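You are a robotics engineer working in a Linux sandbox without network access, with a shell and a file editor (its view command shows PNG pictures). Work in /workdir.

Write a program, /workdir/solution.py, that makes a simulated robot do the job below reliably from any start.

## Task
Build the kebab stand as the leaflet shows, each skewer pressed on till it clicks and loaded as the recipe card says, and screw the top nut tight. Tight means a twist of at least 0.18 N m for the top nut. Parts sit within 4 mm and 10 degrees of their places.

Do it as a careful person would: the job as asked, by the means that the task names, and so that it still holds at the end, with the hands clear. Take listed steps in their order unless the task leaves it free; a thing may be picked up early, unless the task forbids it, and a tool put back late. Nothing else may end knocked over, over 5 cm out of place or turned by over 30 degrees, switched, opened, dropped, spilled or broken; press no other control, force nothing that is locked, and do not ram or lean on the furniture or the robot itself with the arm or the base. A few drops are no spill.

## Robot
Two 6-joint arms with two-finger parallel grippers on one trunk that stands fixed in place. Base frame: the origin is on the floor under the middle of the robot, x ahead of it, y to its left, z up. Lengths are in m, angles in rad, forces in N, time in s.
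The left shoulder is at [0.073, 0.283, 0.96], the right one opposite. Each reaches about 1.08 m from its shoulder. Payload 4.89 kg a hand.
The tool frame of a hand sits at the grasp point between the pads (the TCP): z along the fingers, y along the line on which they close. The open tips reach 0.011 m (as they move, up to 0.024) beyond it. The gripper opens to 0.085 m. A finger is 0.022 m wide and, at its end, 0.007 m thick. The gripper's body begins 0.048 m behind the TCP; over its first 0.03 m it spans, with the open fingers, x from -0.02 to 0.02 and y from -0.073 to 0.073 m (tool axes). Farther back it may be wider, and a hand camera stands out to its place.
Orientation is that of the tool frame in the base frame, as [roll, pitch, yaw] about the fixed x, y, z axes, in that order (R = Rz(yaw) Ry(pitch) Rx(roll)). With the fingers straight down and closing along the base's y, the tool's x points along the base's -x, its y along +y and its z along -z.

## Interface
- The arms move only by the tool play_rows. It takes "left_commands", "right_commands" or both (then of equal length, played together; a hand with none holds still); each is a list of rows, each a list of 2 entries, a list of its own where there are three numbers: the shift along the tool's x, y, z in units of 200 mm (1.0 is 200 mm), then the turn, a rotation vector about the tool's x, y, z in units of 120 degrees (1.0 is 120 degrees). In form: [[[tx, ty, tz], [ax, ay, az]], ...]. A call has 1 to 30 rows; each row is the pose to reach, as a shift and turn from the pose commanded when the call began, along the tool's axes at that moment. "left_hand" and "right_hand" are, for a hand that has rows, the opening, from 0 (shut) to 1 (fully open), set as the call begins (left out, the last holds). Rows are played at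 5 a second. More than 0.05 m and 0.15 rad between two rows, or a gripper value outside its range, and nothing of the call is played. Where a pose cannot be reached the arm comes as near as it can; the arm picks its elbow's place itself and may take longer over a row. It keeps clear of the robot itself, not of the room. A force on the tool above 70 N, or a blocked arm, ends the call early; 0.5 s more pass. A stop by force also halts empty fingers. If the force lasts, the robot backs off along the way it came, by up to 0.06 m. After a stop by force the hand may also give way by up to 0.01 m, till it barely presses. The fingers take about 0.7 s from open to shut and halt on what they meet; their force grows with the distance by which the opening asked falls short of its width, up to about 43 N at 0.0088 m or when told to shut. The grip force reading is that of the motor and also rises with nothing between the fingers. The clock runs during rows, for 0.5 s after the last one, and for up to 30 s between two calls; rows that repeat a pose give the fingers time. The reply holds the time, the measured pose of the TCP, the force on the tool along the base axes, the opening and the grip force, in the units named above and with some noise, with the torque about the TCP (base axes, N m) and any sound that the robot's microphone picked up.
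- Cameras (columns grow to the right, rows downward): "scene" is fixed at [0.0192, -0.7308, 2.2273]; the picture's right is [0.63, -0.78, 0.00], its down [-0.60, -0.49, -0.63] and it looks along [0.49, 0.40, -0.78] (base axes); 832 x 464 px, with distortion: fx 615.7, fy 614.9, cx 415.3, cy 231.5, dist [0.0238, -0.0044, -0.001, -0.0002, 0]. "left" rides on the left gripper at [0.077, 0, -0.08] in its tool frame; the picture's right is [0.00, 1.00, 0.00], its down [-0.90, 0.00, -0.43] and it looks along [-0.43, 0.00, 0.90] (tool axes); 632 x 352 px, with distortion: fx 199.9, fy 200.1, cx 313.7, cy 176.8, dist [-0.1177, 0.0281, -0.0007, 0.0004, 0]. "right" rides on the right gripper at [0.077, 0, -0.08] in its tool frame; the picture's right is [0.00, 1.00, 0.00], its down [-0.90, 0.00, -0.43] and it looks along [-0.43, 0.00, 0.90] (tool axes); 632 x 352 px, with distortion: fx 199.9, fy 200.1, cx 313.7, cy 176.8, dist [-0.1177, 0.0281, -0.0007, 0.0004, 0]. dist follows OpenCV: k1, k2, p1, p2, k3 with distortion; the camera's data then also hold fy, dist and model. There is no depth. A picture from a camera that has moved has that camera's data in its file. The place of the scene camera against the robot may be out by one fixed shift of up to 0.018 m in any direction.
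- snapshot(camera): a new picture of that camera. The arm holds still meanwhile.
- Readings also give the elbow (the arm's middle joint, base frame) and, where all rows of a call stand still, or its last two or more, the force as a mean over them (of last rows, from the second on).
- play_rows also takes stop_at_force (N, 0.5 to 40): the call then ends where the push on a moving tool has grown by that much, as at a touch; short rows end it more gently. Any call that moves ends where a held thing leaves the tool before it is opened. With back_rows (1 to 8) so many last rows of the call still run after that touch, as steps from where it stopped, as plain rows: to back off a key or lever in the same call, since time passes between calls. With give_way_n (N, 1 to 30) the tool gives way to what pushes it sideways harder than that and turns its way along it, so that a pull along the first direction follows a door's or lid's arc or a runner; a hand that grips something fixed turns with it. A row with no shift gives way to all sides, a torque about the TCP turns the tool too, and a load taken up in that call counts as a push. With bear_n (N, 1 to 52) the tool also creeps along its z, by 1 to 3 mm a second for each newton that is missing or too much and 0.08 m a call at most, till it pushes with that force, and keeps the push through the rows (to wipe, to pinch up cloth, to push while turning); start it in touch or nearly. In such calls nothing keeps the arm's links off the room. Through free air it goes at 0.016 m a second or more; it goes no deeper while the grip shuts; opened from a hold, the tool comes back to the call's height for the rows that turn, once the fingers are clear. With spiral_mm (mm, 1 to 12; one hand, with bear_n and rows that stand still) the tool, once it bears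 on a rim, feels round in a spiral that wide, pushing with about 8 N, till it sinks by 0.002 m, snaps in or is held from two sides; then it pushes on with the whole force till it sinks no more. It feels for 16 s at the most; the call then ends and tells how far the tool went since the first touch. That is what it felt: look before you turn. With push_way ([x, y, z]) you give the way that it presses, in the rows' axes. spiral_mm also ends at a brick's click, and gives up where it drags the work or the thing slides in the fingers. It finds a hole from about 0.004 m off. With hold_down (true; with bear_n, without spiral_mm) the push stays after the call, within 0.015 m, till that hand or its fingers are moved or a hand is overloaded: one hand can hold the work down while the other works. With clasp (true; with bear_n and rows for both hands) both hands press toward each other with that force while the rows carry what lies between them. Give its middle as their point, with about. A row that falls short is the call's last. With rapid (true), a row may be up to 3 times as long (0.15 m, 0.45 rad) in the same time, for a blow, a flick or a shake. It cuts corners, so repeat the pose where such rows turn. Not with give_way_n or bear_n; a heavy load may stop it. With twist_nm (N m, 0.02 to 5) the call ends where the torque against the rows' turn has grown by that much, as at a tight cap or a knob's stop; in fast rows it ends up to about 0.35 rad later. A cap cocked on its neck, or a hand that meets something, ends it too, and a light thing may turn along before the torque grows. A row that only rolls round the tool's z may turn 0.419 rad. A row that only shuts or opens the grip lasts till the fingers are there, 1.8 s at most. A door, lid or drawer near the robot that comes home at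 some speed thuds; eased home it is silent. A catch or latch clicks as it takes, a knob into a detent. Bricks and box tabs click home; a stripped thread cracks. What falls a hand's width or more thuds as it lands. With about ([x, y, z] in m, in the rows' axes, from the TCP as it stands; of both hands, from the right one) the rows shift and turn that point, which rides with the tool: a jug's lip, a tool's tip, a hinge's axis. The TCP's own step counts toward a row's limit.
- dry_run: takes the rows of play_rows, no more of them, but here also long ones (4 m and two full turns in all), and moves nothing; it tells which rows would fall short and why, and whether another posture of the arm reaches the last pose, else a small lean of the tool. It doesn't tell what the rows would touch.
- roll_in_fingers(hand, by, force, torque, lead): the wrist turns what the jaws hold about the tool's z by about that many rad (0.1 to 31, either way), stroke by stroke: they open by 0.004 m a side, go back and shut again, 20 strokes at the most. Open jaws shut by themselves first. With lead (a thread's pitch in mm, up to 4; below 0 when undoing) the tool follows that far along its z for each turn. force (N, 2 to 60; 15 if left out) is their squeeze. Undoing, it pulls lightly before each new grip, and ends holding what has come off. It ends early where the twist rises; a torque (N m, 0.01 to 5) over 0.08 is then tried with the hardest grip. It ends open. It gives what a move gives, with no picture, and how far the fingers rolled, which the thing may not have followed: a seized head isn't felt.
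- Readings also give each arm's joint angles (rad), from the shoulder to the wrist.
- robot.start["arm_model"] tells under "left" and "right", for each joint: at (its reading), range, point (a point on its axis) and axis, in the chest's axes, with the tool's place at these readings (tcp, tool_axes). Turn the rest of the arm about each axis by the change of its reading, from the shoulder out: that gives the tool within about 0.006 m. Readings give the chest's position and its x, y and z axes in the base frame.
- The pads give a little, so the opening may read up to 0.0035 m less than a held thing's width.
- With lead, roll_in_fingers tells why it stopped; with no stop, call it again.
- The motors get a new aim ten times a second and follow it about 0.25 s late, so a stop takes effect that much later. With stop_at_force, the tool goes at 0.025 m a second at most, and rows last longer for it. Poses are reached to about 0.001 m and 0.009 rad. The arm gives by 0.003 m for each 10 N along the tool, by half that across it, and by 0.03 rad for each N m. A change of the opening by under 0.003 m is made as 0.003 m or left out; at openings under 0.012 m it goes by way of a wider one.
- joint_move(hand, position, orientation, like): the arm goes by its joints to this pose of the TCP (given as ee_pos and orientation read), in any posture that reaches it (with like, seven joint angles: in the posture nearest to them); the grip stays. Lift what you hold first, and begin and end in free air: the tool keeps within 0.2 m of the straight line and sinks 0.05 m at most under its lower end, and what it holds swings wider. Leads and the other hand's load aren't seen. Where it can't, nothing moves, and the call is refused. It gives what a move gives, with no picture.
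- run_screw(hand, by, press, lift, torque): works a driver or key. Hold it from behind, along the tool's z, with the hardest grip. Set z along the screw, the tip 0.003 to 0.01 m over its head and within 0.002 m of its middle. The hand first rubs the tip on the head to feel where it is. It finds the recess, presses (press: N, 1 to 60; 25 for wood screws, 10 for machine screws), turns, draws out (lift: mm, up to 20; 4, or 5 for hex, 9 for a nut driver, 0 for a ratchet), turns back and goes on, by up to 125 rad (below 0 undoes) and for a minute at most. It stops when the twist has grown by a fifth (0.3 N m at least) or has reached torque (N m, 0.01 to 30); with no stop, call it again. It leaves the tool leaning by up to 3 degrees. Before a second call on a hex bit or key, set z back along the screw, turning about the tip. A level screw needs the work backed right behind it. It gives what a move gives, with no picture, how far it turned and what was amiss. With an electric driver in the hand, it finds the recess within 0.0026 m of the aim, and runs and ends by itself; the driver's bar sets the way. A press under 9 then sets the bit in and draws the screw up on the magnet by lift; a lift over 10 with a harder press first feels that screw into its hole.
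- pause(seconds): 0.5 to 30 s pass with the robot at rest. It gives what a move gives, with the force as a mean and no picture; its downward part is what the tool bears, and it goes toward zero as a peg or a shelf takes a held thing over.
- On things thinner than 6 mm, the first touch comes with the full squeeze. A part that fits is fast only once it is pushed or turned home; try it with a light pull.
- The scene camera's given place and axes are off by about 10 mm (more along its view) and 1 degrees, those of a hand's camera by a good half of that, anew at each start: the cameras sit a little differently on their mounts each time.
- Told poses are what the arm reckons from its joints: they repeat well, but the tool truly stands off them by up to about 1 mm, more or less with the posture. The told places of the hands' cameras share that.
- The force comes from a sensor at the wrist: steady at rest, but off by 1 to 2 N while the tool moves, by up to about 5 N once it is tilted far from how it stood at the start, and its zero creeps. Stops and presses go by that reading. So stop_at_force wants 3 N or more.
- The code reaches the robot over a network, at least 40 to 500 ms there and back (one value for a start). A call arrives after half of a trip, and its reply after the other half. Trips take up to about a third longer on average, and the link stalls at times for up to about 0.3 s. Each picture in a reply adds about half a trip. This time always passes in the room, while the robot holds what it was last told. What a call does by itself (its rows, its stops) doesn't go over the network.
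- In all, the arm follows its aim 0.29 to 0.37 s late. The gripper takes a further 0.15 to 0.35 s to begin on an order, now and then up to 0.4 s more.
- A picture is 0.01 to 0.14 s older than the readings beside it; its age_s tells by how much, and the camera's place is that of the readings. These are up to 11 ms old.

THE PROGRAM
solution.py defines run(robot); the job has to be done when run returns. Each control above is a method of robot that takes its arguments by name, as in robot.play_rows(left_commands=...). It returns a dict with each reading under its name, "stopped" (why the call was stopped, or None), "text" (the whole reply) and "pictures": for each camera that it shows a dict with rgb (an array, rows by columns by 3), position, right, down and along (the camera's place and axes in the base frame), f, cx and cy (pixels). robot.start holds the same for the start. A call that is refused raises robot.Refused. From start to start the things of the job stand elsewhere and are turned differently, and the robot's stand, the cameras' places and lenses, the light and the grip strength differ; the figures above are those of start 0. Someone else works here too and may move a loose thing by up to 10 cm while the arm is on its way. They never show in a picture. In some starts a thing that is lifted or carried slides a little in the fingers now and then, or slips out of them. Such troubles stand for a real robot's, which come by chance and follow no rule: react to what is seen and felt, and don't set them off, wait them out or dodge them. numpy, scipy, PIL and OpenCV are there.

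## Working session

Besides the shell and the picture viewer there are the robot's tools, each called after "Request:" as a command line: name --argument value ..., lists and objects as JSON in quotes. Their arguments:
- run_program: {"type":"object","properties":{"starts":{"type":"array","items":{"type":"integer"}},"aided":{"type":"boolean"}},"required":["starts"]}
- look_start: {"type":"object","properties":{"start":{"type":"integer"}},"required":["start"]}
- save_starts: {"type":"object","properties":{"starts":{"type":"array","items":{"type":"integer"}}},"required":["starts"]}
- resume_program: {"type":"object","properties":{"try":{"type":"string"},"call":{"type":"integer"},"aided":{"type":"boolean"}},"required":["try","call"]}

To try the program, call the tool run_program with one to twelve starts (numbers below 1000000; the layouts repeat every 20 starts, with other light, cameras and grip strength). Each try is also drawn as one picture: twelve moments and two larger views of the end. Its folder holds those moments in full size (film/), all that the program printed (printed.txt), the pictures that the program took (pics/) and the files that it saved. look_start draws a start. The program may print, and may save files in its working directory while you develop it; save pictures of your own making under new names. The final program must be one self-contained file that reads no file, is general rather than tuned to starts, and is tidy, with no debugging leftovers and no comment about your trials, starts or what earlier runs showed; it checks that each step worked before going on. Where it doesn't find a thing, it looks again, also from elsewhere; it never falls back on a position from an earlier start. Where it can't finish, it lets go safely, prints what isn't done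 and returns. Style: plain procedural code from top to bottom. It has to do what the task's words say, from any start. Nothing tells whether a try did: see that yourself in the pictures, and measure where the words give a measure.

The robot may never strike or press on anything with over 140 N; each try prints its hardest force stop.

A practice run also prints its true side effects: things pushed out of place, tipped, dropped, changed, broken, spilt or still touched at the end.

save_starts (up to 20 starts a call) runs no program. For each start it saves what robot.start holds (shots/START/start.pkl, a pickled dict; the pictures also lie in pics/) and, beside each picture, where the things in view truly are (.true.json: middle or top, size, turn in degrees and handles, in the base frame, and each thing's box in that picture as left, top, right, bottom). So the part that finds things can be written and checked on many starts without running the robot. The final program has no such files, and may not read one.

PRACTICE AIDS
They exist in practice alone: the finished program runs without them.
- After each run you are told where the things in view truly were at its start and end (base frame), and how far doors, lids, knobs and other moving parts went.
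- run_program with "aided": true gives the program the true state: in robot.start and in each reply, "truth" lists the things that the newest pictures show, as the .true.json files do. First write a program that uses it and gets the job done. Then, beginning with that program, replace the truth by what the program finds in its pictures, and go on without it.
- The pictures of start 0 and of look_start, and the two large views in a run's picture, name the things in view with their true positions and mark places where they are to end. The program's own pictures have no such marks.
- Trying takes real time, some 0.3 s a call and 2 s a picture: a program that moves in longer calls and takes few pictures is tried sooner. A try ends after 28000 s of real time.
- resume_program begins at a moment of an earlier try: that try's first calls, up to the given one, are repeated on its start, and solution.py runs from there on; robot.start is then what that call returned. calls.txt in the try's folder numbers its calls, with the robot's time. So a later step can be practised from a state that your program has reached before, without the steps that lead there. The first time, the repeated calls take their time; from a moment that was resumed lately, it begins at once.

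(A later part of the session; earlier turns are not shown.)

View /tmp/z.png

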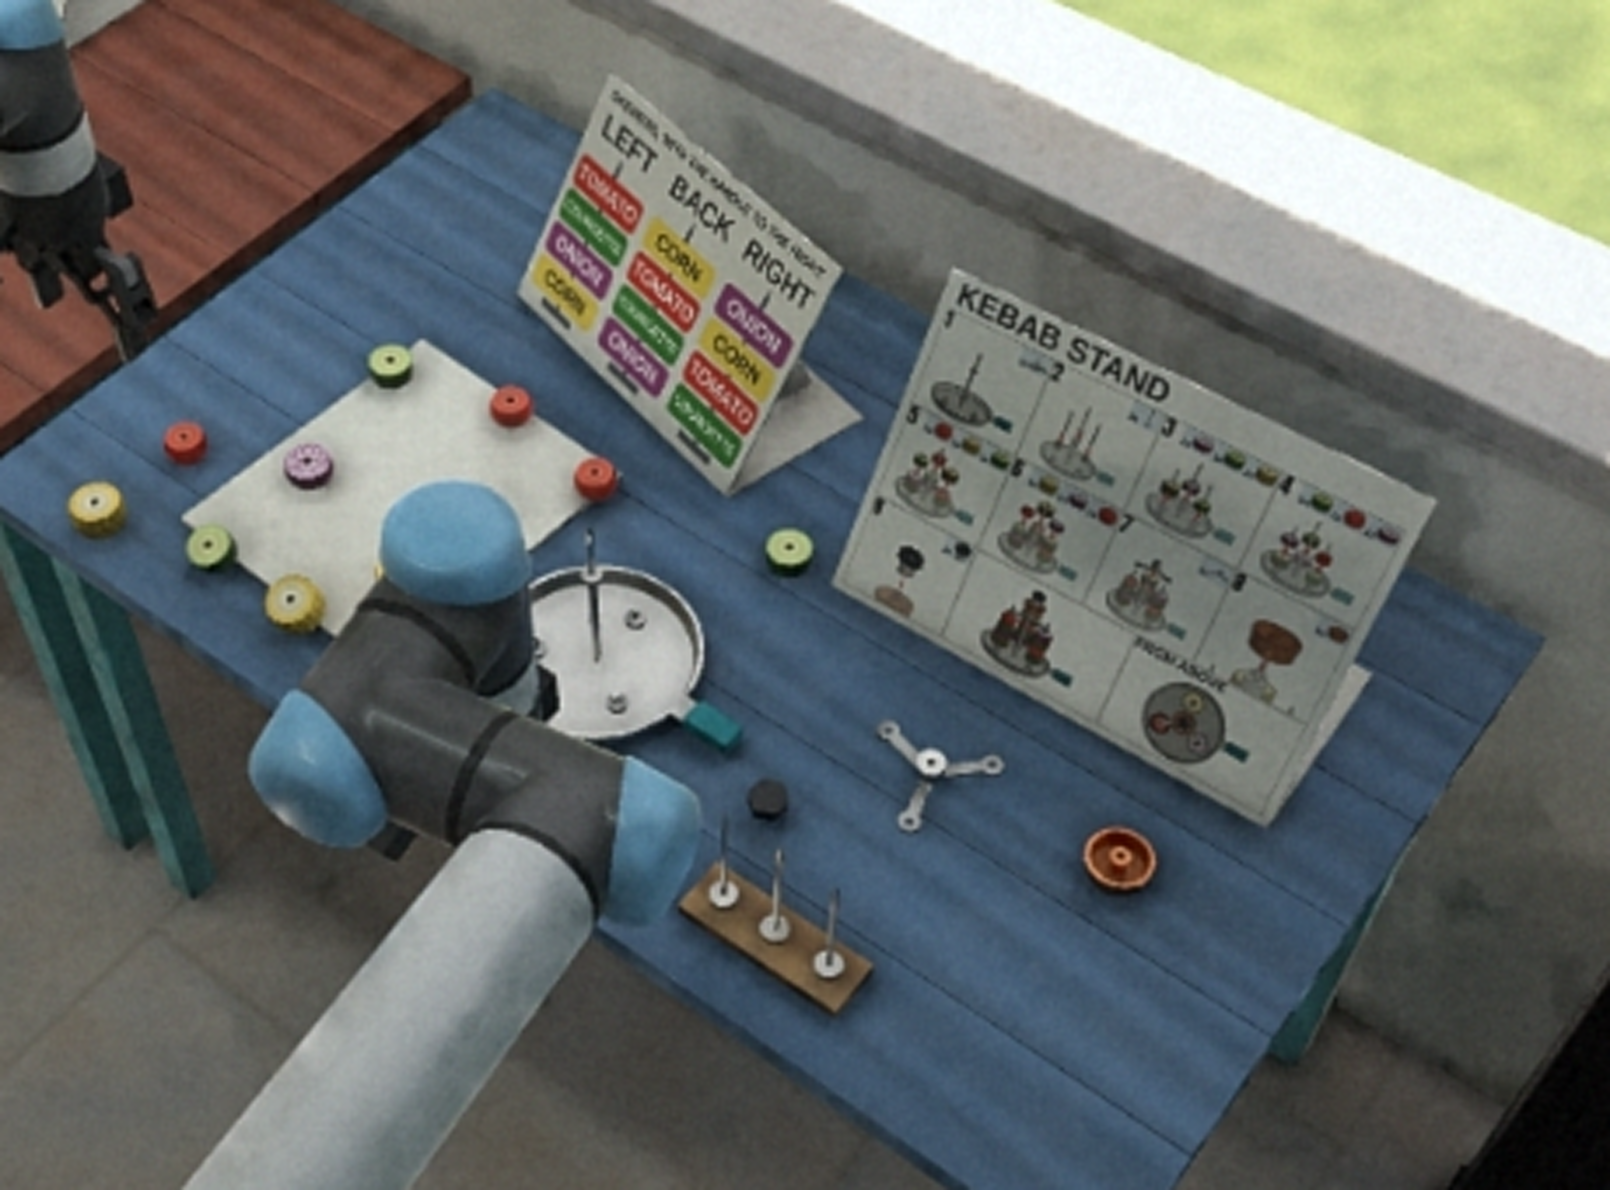

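View /tmp/m0.png

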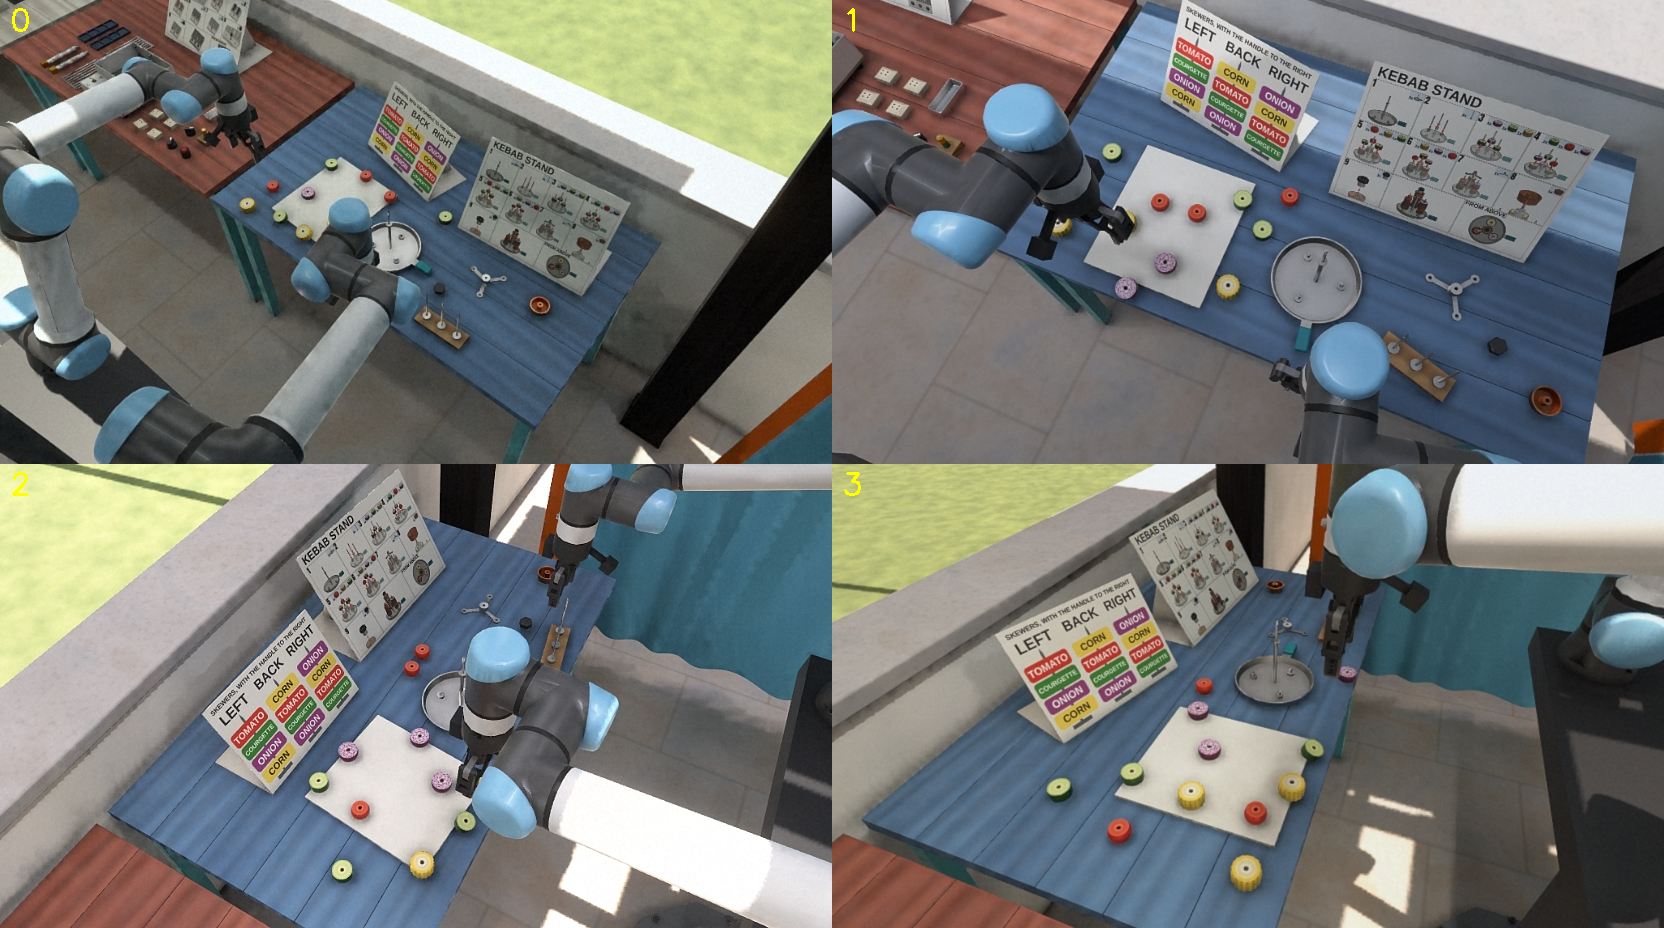

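View /tmp/m1.png

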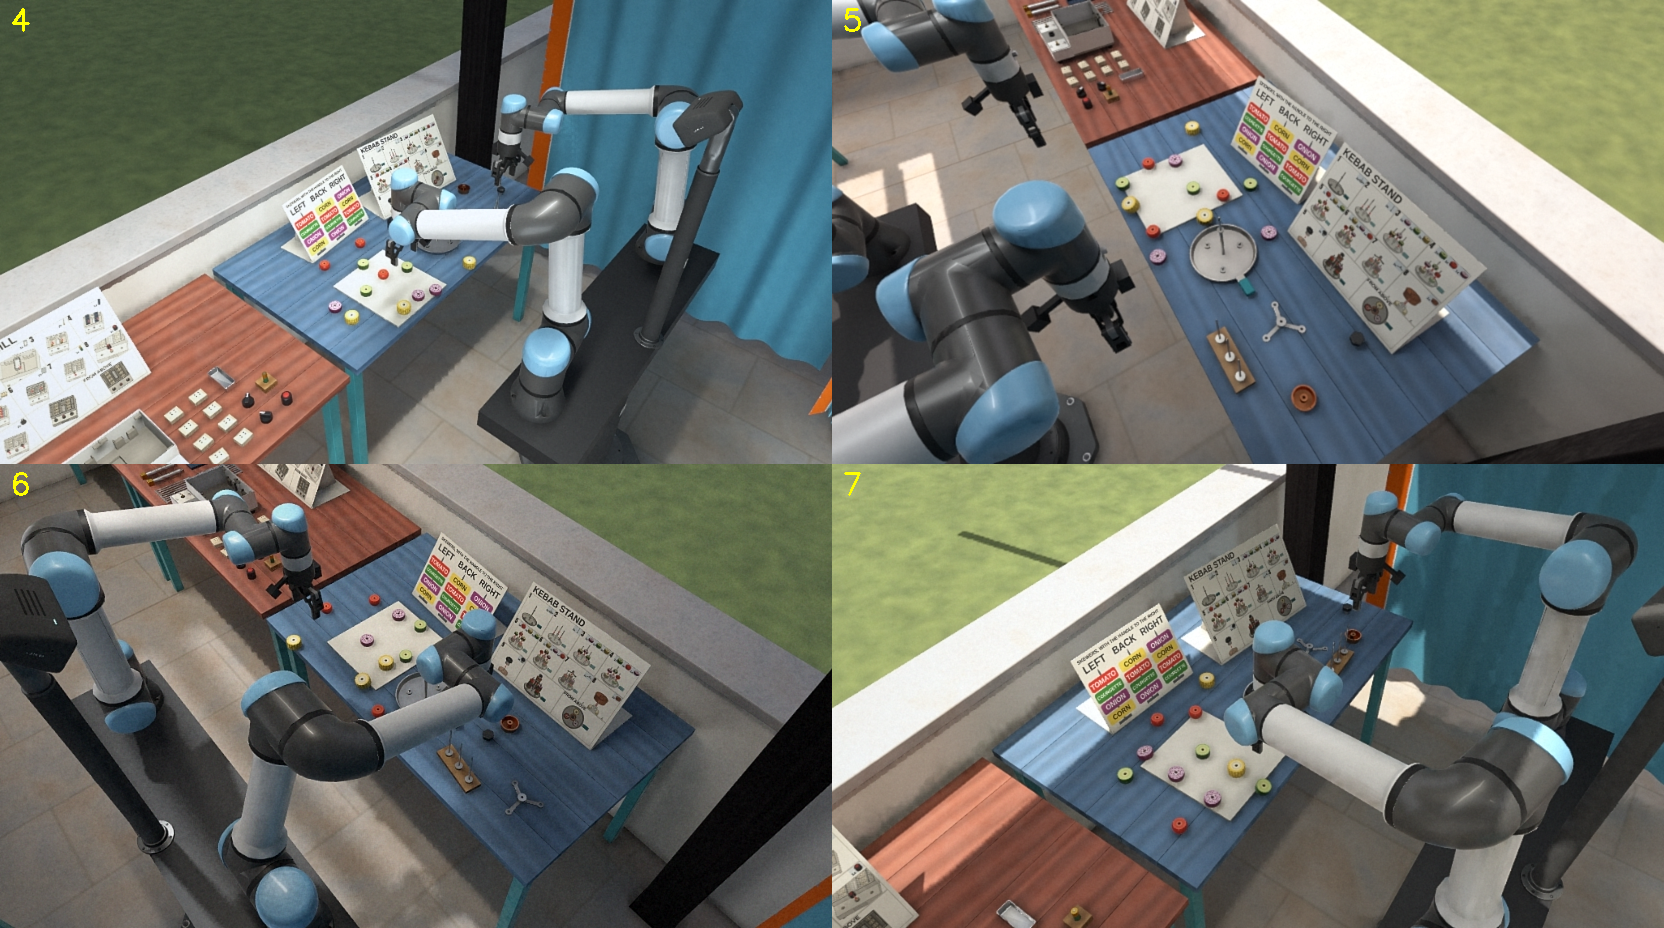

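View /tmp/m2.png

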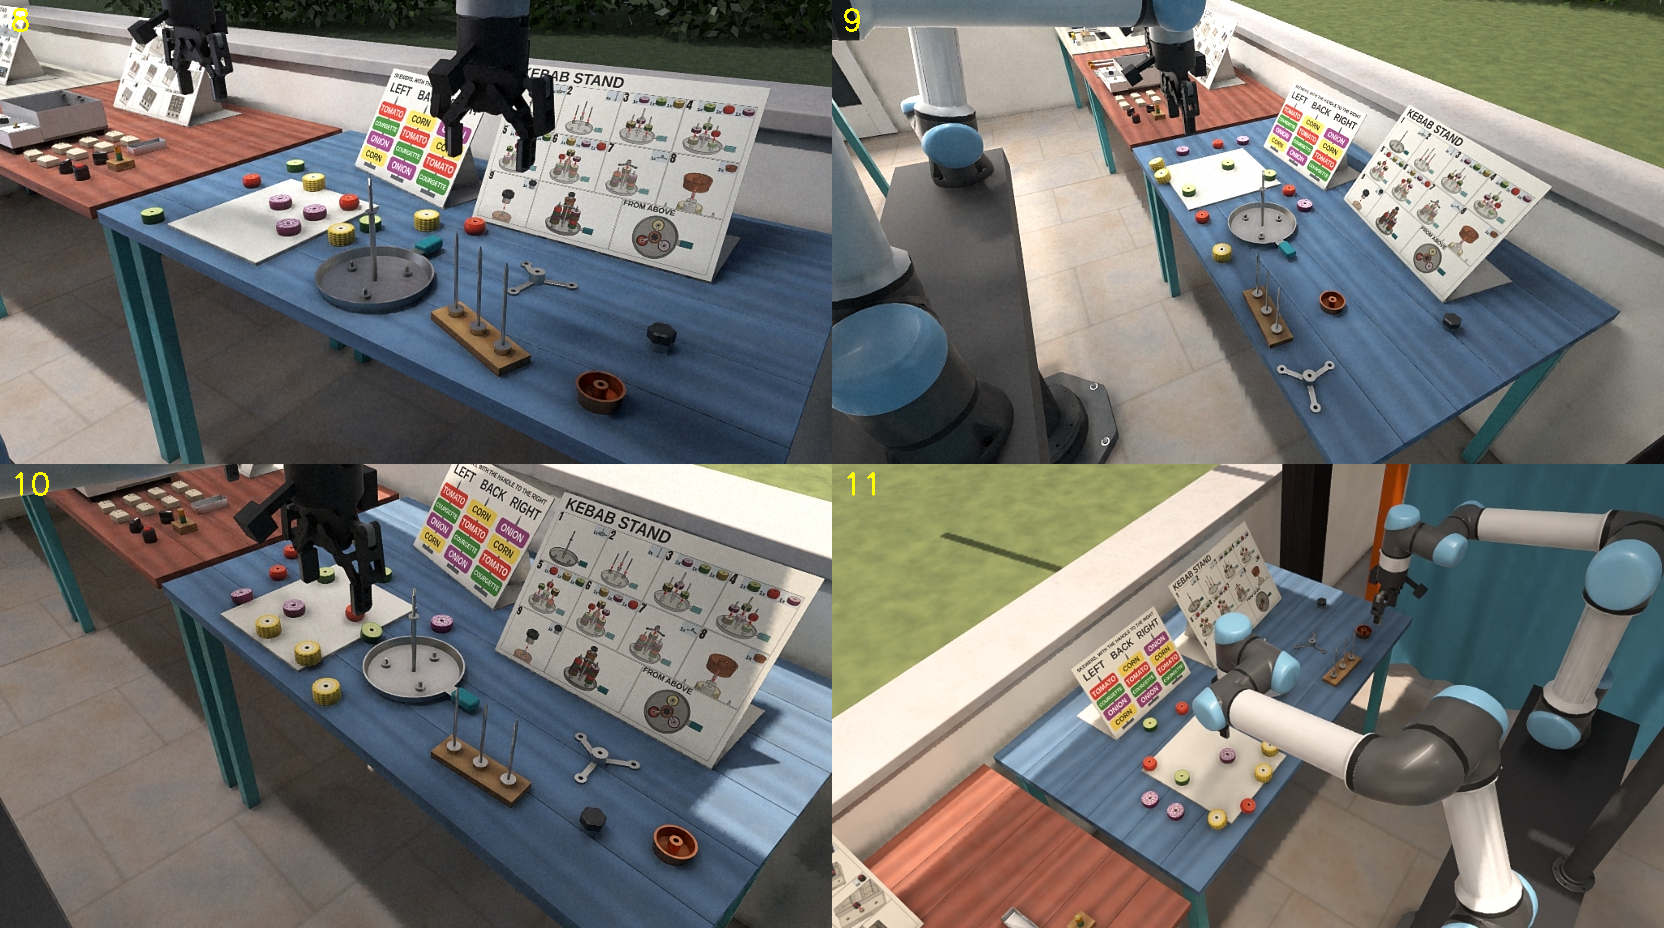

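View /tmp/m3.png

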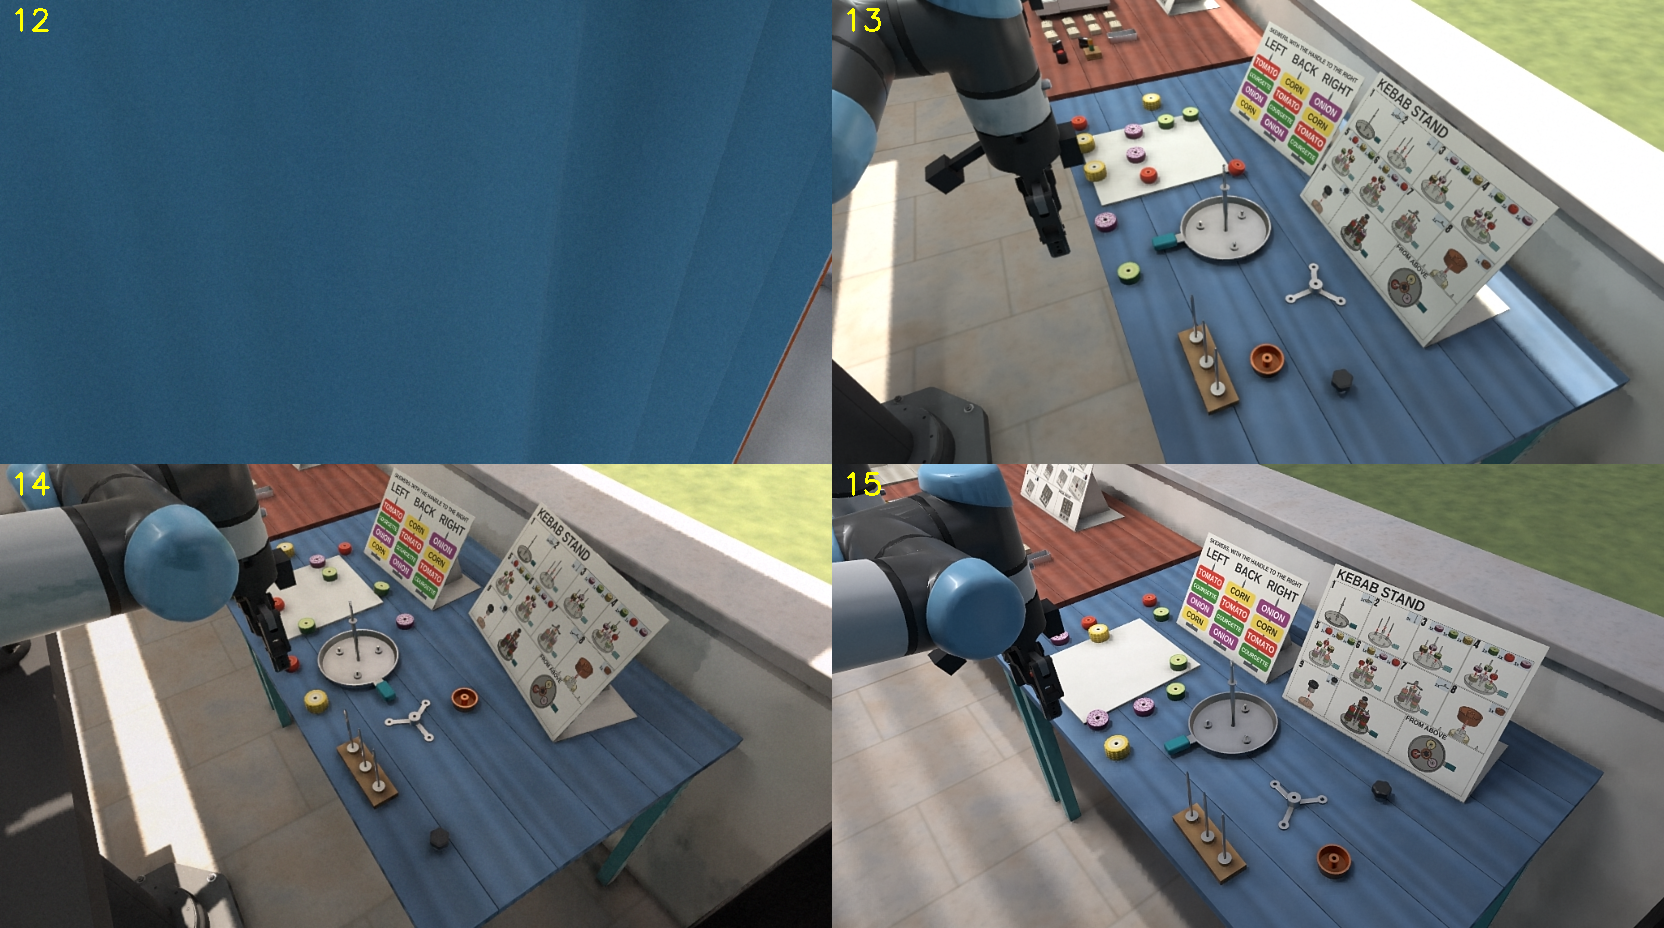

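View /tmp/m4.png

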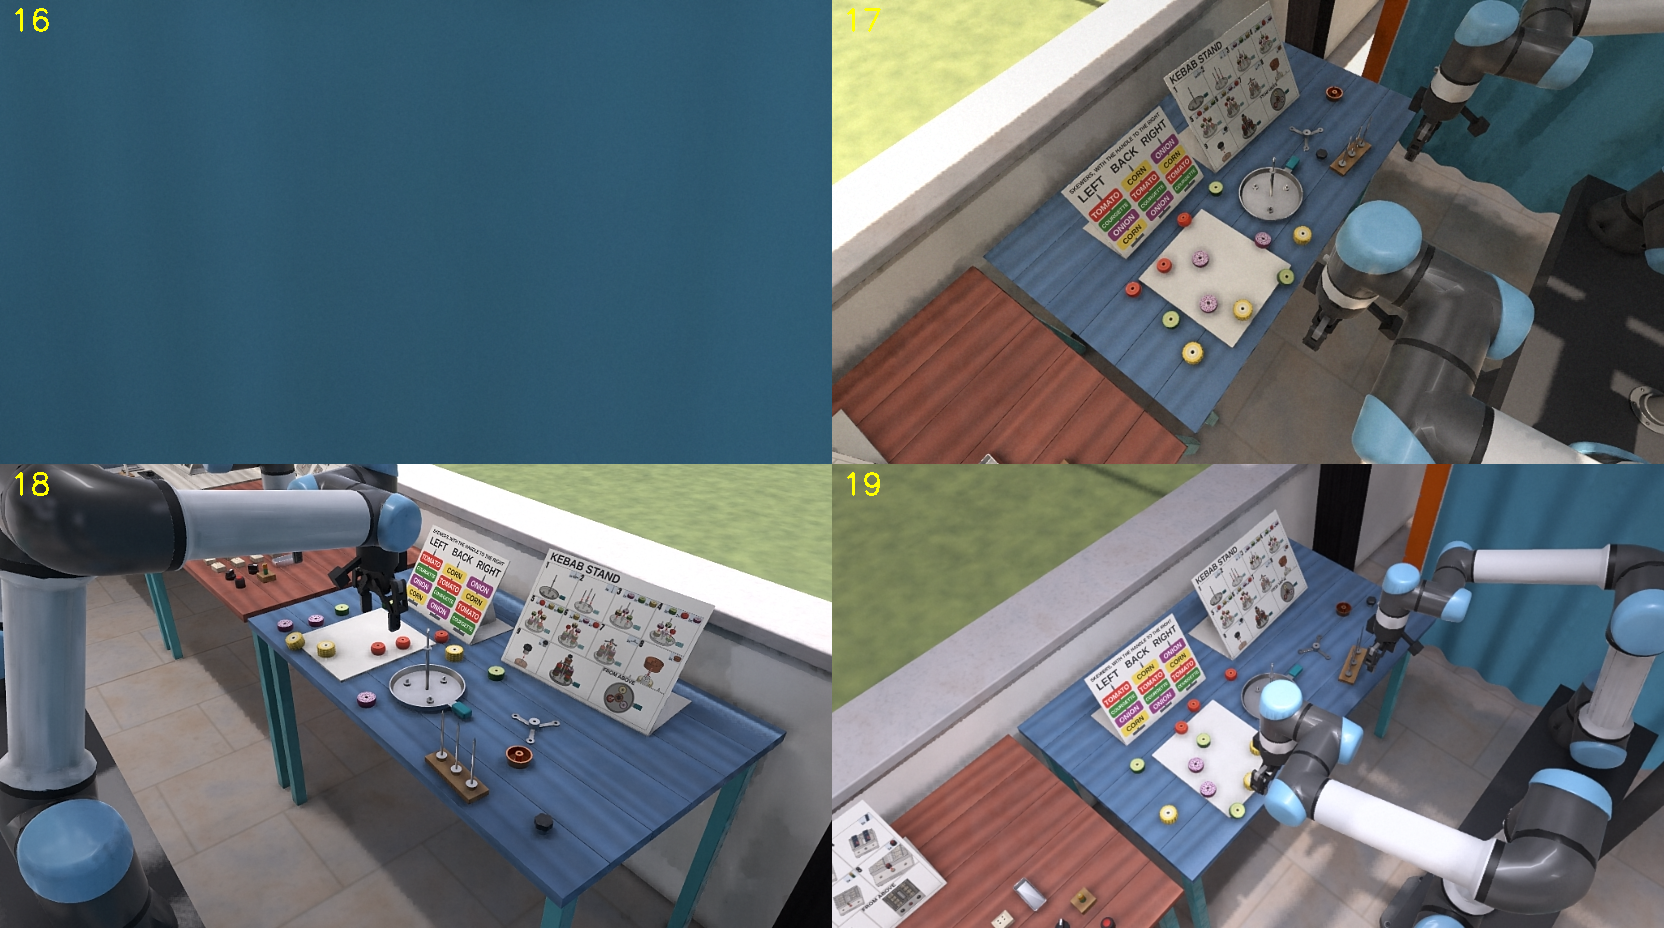

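```bash
cd /workdir; cat > /tmp/tab.py <<'E'
import pickle,numpy as np,json,collections
al=collections.defaultdict(list)
for s in range(20):
    T={}
    for c in ['scene','left','right']:
        for t in json.load(open(f'shots/{s}/pics/000_{c}.true.json'))['things']:
            T[(t['name'],tuple(t['centre']))]=t
    d=pickle.load(open(f'shots/{s}/start.pkl','rb'))
    print('--',s,'L',d['left_ee_pos'],'R',d['right_ee_pos'],'chest',d['chest position'], 'f',d['pictures']['left']['f'],d['pictures']['right']['f'],len(T))
    for k,t in sorted(T.items()):
        al[k[0]].append(t)
        if k[0] in('kebab stand',) or t['tilt']>2: print('   ',k,t['size'],t['yaw'],t['tilt'],t['foot_top_z'])
for n,l in al.items():
    c=np.array([t['centre'] for t in l])
    print(n,len(l),c.min(0),c.max(0),set(tuple(t['size']) for t in l), set(k for t in l for k in t))
E
python /tmp/tab.py
python - <<'E'
import pickle,cv2,numpy as np
d=pickle.load(open(f'/workdir/shots/10/start.pkl','rb'))
im=d['pictures']['scene']['rgb'][0:320,400:832]
cv2.imwrite('/tmp/z.png',cv2.resize(im,None,fx=4,fy=4,interpolation=cv2.INTER_CUBIC)[...,::-1])
d=pickle.load(open(f'/workdir/shots/8/start.pkl','rb'))
im=d['pictures']['scene']['rgb'][160:430,290:700]
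cv2.imwrite('/tmp/z2.png',cv2.resize(im,None,fx=4,fy=4,interpolation=cv2.INTER_CUBIC)[...,::-1])
E
```

```text
-- 0 L [0.6789, 0.3437, 1.0706] R [0.5267, -0.1912, 1.0658] chest [0.0001, 0.0001, 0.9599] f 199.9 199.9 16
    ('corn wheel', (0.724, 0.234, 0.76)) [0.048, 0.048, 0.026] 81.0 20 [0.739, 0.781]
    ('courgette round', (0.725, 0.339, 0.755)) [0.041, 0.041, 0.019] 138.0 18 [0.737, 0.773]
    ('kebab stand', (0.847, -0.027, 0.826)) [0.241, 0.182, 0.172] -91.0 0 [0.74, 0.912]
-- 1 L [0.6234, 0.2235, 1.0733] R [0.5323, -0.1751, 1.0015] chest [0.0001, 0.0, 0.9598] f 199.9 199.9 16
    ('kebab stand', (0.755, -0.115, 0.826)) [0.241, 0.182, 0.172] -172.0 0 [0.74, 0.912]
    ('onion round', (0.623, 0.232, 0.753)) [0.045, 0.045, 0.017] -8.0 12 [0.739, 0.766]
-- 2 L [0.6635, 0.2434, 1.0487] R [0.7131, -0.2842, 0.987] chest [0.0, -0.0001, 0.9602] f 199.9 199.9 16
    ('corn wheel', (0.693, 0.105, 0.759)) [0.048, 0.048, 0.026] -54.0 17 [0.737, 0.782]
    ('courgette round', (0.696, 0.203, 0.754)) [0.041, 0.041, 0.019] 94.0 15 [0.739, 0.769]
    ('kebab stand', (0.84, -0.1, 0.826)) [0.241, 0.182, 0.172] -90.0 0 [0.74, 0.912]
-- 3 L [0.551, 0.1038, 1.0478] R [0.5538, -0.3798, 1.0758] chest [-0.0001, 0.0001, 0.96] f 199.9 199.9 16
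    ('courgette round', (0.586, 0.02, 0.756)) [0.041, 0.041, 0.019] 78.0 22 [0.738, 0.774]
    ('kebab stand', (0.726, -0.205, 0.826)) [0.241, 0.182, 0.172] -90.0 0 [0.74, 0.912]
-- 4 L [0.5957, 0.3535, 0.9919] R [0.5462, -0.1262, 1.0578] chest [-0.0001, 0.0, 0.9599] f 199.9 199.9 16
    ('kebab stand', (0.777, -0.019, 0.826)) [0.241, 0.182, 0.172] -5.0 0 [0.74, 0.912]
-- 5 L [0.5524, 0.3083, 1.0716] R [0.5463, -0.2336, 1.0871] chest [0.0, -0.0, 0.96] f 199.9 199.9 16
    ('corn wheel', (0.685, 0.263, 0.76)) [0.048, 0.048, 0.026] 87.0 18 [0.739, 0.78]
    ('corn wheel', (0.851, 0.111, 0.757)) [0.048, 0.048, 0.026] -7.0 11 [0.739, 0.775]
    ('kebab stand', (0.84, -0.05, 0.826)) [0.241, 0.182, 0.172] -90.0 0 [0.74, 0.912]
-- 6 L [0.5295, 0.1834, 1.0712] R [0.6882, -0.2924, 0.9894] chest [-0.0001, 0.0, 0.9598] f 199.9 199.9 16
    ('corn wheel', (0.627, 0.093, 0.758)) [0.048, 0.048, 0.026] 38.0 14 [0.738, 0.779]
    ('kebab stand', (0.74, -0.1, 0.826)) [0.241, 0.182, 0.172] -90.0 0 [0.74, 0.912]
-- 7 L [0.5358, 0.1642, 1.0388] R [0.5889, -0.3875, 1.0512] chest [0.0, -0.0002, 0.9599] f 199.9 199.9 16
    ('courgette round', (0.579, 0.114, 0.754)) [0.041, 0.041, 0.019] 50.0 15 [0.738, 0.771]
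    ('kebab stand', (0.734, -0.204, 0.826)) [0.241, 0.182, 0.172] -88.0 0 [0.74, 0.912]
    ('onion round', (0.906, 0.203, 0.753)) [0.045, 0.045, 0.017] -167.0 14 [0.739, 0.768]
-- 8 L [0.6331, 0.1699, 1.0008] R [0.6435, -0.3688, 0.9933] chest [-0.0, -0.0001, 0.96] f 199.9 199.9 16
    ('kebab stand', (0.698, -0.158, 0.826)) [0.241, 0.182, 0.172] -4.0 0 [0.74, 0.912]
-- 9 L [0.6672, 0.4218, 1.0302] R [0.5458, -0.1278, 1.0812] chest [-0.0001, 0.0, 0.9599] f 199.9 199.9 16
    ('corn wheel', (0.579, 0.219, 0.758)) [0.048, 0.048, 0.026] -6.0 14 [0.739, 0.777]
    ('corn wheel', (0.585, 0.297, 0.759)) [0.048, 0.048, 0.026] 104.0 17 [0.737, 0.781]
    ('kebab stand', (0.74, -0.15, 0.826)) [0.241, 0.182, 0.172] -90.0 0 [0.74, 0.912]
-- 10 L [0.6693, 0.3387, 1.041] R [0.536, -0.1646, 1.0752] chest [0.0001, -0.0001, 0.9601] f 199.9 199.9 16
    ('courgette round', (0.801, 0.111, 0.755)) [0.041, 0.041, 0.019] 19.0 16 [0.738, 0.771]
    ('kebab stand', (0.79, -0.05, 0.826)) [0.241, 0.182, 0.172] -90.0 0 [0.74, 0.912]
    ('onion round', (0.693, 0.398, 0.753)) [0.045, 0.045, 0.017] 10.0 12 [0.739, 0.766]
-- 11 L [0.6908, 0.1882, 1.0067] R [0.5669, -0.3322, 1.0378] chest [-0.0, -0.0, 0.9601] f 199.9 199.9 16
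    ('corn wheel', (0.673, 0.307, 0.758)) [0.048, 0.048, 0.026] -101.0 13 [0.739, 0.777]
    ('kebab stand', (0.846, -0.158, 0.826)) [0.241, 0.182, 0.172] 108.0 0 [0.74, 0.912]
    ('tomato chunk', (0.633, 0.231, 0.757)) [0.04, 0.04, 0.022] 170.0 23 [0.737, 0.776]
-- 12 L [0.708, 0.3791, 1.0103] R [0.5226, -0.2038, 1.0547] chest [-0.0, -0.0002, 0.9601] f 199.9 199.9 16
    ('kebab stand', (0.84, -0.056, 0.826)) [0.241, 0.182, 0.172] -90.0 0 [0.74, 0.912]
-- 13 L [0.6345, 0.1987, 1.0095] R [0.605, -0.345, 1.0517] chest [0.0, -0.0001, 0.9601] f 199.9 199.9 16
    ('kebab stand', (0.872, -0.156, 0.826)) [0.241, 0.182, 0.172] 177.0 0 [0.74, 0.912]
    ('tomato chunk', (0.995, 0.006, 0.756)) [0.04, 0.04, 0.022] 5.0 21 [0.736, 0.776]
-- 14 L [0.642, 0.4292, 1.0492] R [0.5267, -0.1915, 1.0721] chest [-0.0, -0.0, 0.9603] f 199.9 199.9 16
    ('corn wheel', (0.585, 0.424, 0.76)) [0.048, 0.048, 0.026] -21.0 18 [0.738, 0.782]
    ('courgette round', (0.91, 0.226, 0.754)) [0.041, 0.041, 0.019] -146.0 13 [0.738, 0.769]
    ('kebab stand', (0.74, 0.0, 0.826)) [0.241, 0.182, 0.172] -90.0 0 [0.74, 0.912]
-- 15 L [0.5098, 0.2312, 1.0209] R [0.567, -0.1877, 1.0429] chest [-0.0001, 0.0001, 0.9601] f 199.9 199.9 16
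    ('kebab stand', (0.891, -0.166, 0.826)) [0.241, 0.182, 0.172] 171.0 0 [0.74, 0.912]
    ('onion round', (0.715, 0.016, 0.753)) [0.045, 0.045, 0.017] -50.0 13 [0.738, 0.768]
    ('tomato chunk', (0.685, 0.251, 0.757)) [0.04, 0.04, 0.022] 15.0 27 [0.737, 0.778]
-- 16 L [0.6279, 0.2633, 0.9947] R [0.6026, -0.2383, 1.0] chest [-0.0, 0.0, 0.96] f 199.9 199.9 16
    ('kebab stand', (0.84, 0.0, 0.826)) [0.241, 0.182, 0.172] -90.0 0 [0.74, 0.912]
-- 17 L [0.5474, 0.3038, 1.0522] R [0.5784, -0.168, 1.0133] chest [-0.0, 0.0003, 0.9598] f 199.9 199.9 16
    ('courgette round', (0.685, 0.173, 0.756)) [0.041, 0.041, 0.019] 85.0 21 [0.739, 0.773]
    ('kebab stand', (0.86, -0.05, 0.826)) [0.241, 0.182, 0.172] -87.0 0 [0.74, 0.912]
    ('onion round', (0.792, 0.118, 0.753)) [0.045, 0.045, 0.017] -90.0 14 [0.74, 0.767]
    ('tomato chunk', (1.002, 0.191, 0.756)) [0.04, 0.04, 0.022] 86.0 19 [0.738, 0.773]
-- 18 L [0.6911, 0.2353, 1.0123] R [0.6503, -0.2124, 1.0428] chest [0.0001, -0.0, 0.96] f 199.9 199.9 16
    ('corn wheel', (0.685, 0.25, 0.76)) [0.048, 0.048, 0.026] 20.0 18 [0.738, 0.781]
    ('kebab stand', (0.84, -0.15, 0.826)) [0.241, 0.182, 0.172] -90.0 0 [0.74, 0.912]
-- 19 L [0.5149, 0.3665, 1.0854] R [0.5485, -0.1154, 1.0178] chest [-0.0, 0.0, 0.96] f 199.9 199.9 16
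    ('courgette round', (0.637, 0.368, 0.757)) [0.041, 0.041, 0.019] -44.0 23 [0.737, 0.777]
    ('kebab stand', (0.809, -0.016, 0.826)) [0.241, 0.182, 0.172] -88.0 0 [0.74, 0.912]
butter cup 20 [ 0.622 -0.627  0.751] [ 0.943 -0.205  0.751] {(0.054, 0.054, 0.022)} {'centre', 'tilt', 'name', 'box', 'yaw', 'size', 'foot_top_z'}
corn wheel 60 [ 0.557 -0.183  0.753] [0.991 0.538 0.761] {(0.048, 0.048, 0.026)} {'centre', 'tilt', 'name', 'box', 'yaw', 'size', 'foot_top_z'}
courgette round 60 [ 0.579 -0.197  0.749] [1.041 0.51  0.757] {(0.041, 0.041, 0.019)} {'centre', 'tilt', 'name', 'box', 'yaw', 'size', 'foot_top_z'}
kebab stand 20 [ 0.698 -0.205  0.826] [0.891 0.    0.826] {(0.241, 0.182, 0.172)} {'centre', 'tilt', 'name', 'box', 'yaw', 'size', 'foot_top_z'}
onion round 60 [ 0.573 -0.259  0.748] [1.04  0.489 0.756] {(0.045, 0.045, 0.017)} {'centre', 'tilt', 'name', 'box', 'yaw', 'size', 'foot_top_z'}
three-armed holder 20 [ 0.59  -0.571  0.749] [ 0.982 -0.202  0.749] {(0.108, 0.096, 0.018)} {'centre', 'tilt', 'name', 'box', 'yaw', 'size', 'foot_top_z'}
tomato chunk 60 [ 0.594 -0.179  0.751] [1.055 0.496 0.759] {(0.04, 0.04, 0.022)} {'centre', 'tilt', 'name', 'box', 'yaw', 'size', 'foot_top_z'}
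upright skewer 20 [ 0.605 -0.41   0.811] [ 0.756 -0.168  0.811] {(0.022, 0.022, 0.132)} {'centre', 'tilt', 'name', 'box', 'yaw', 'size', 'foot_top_z'}
```

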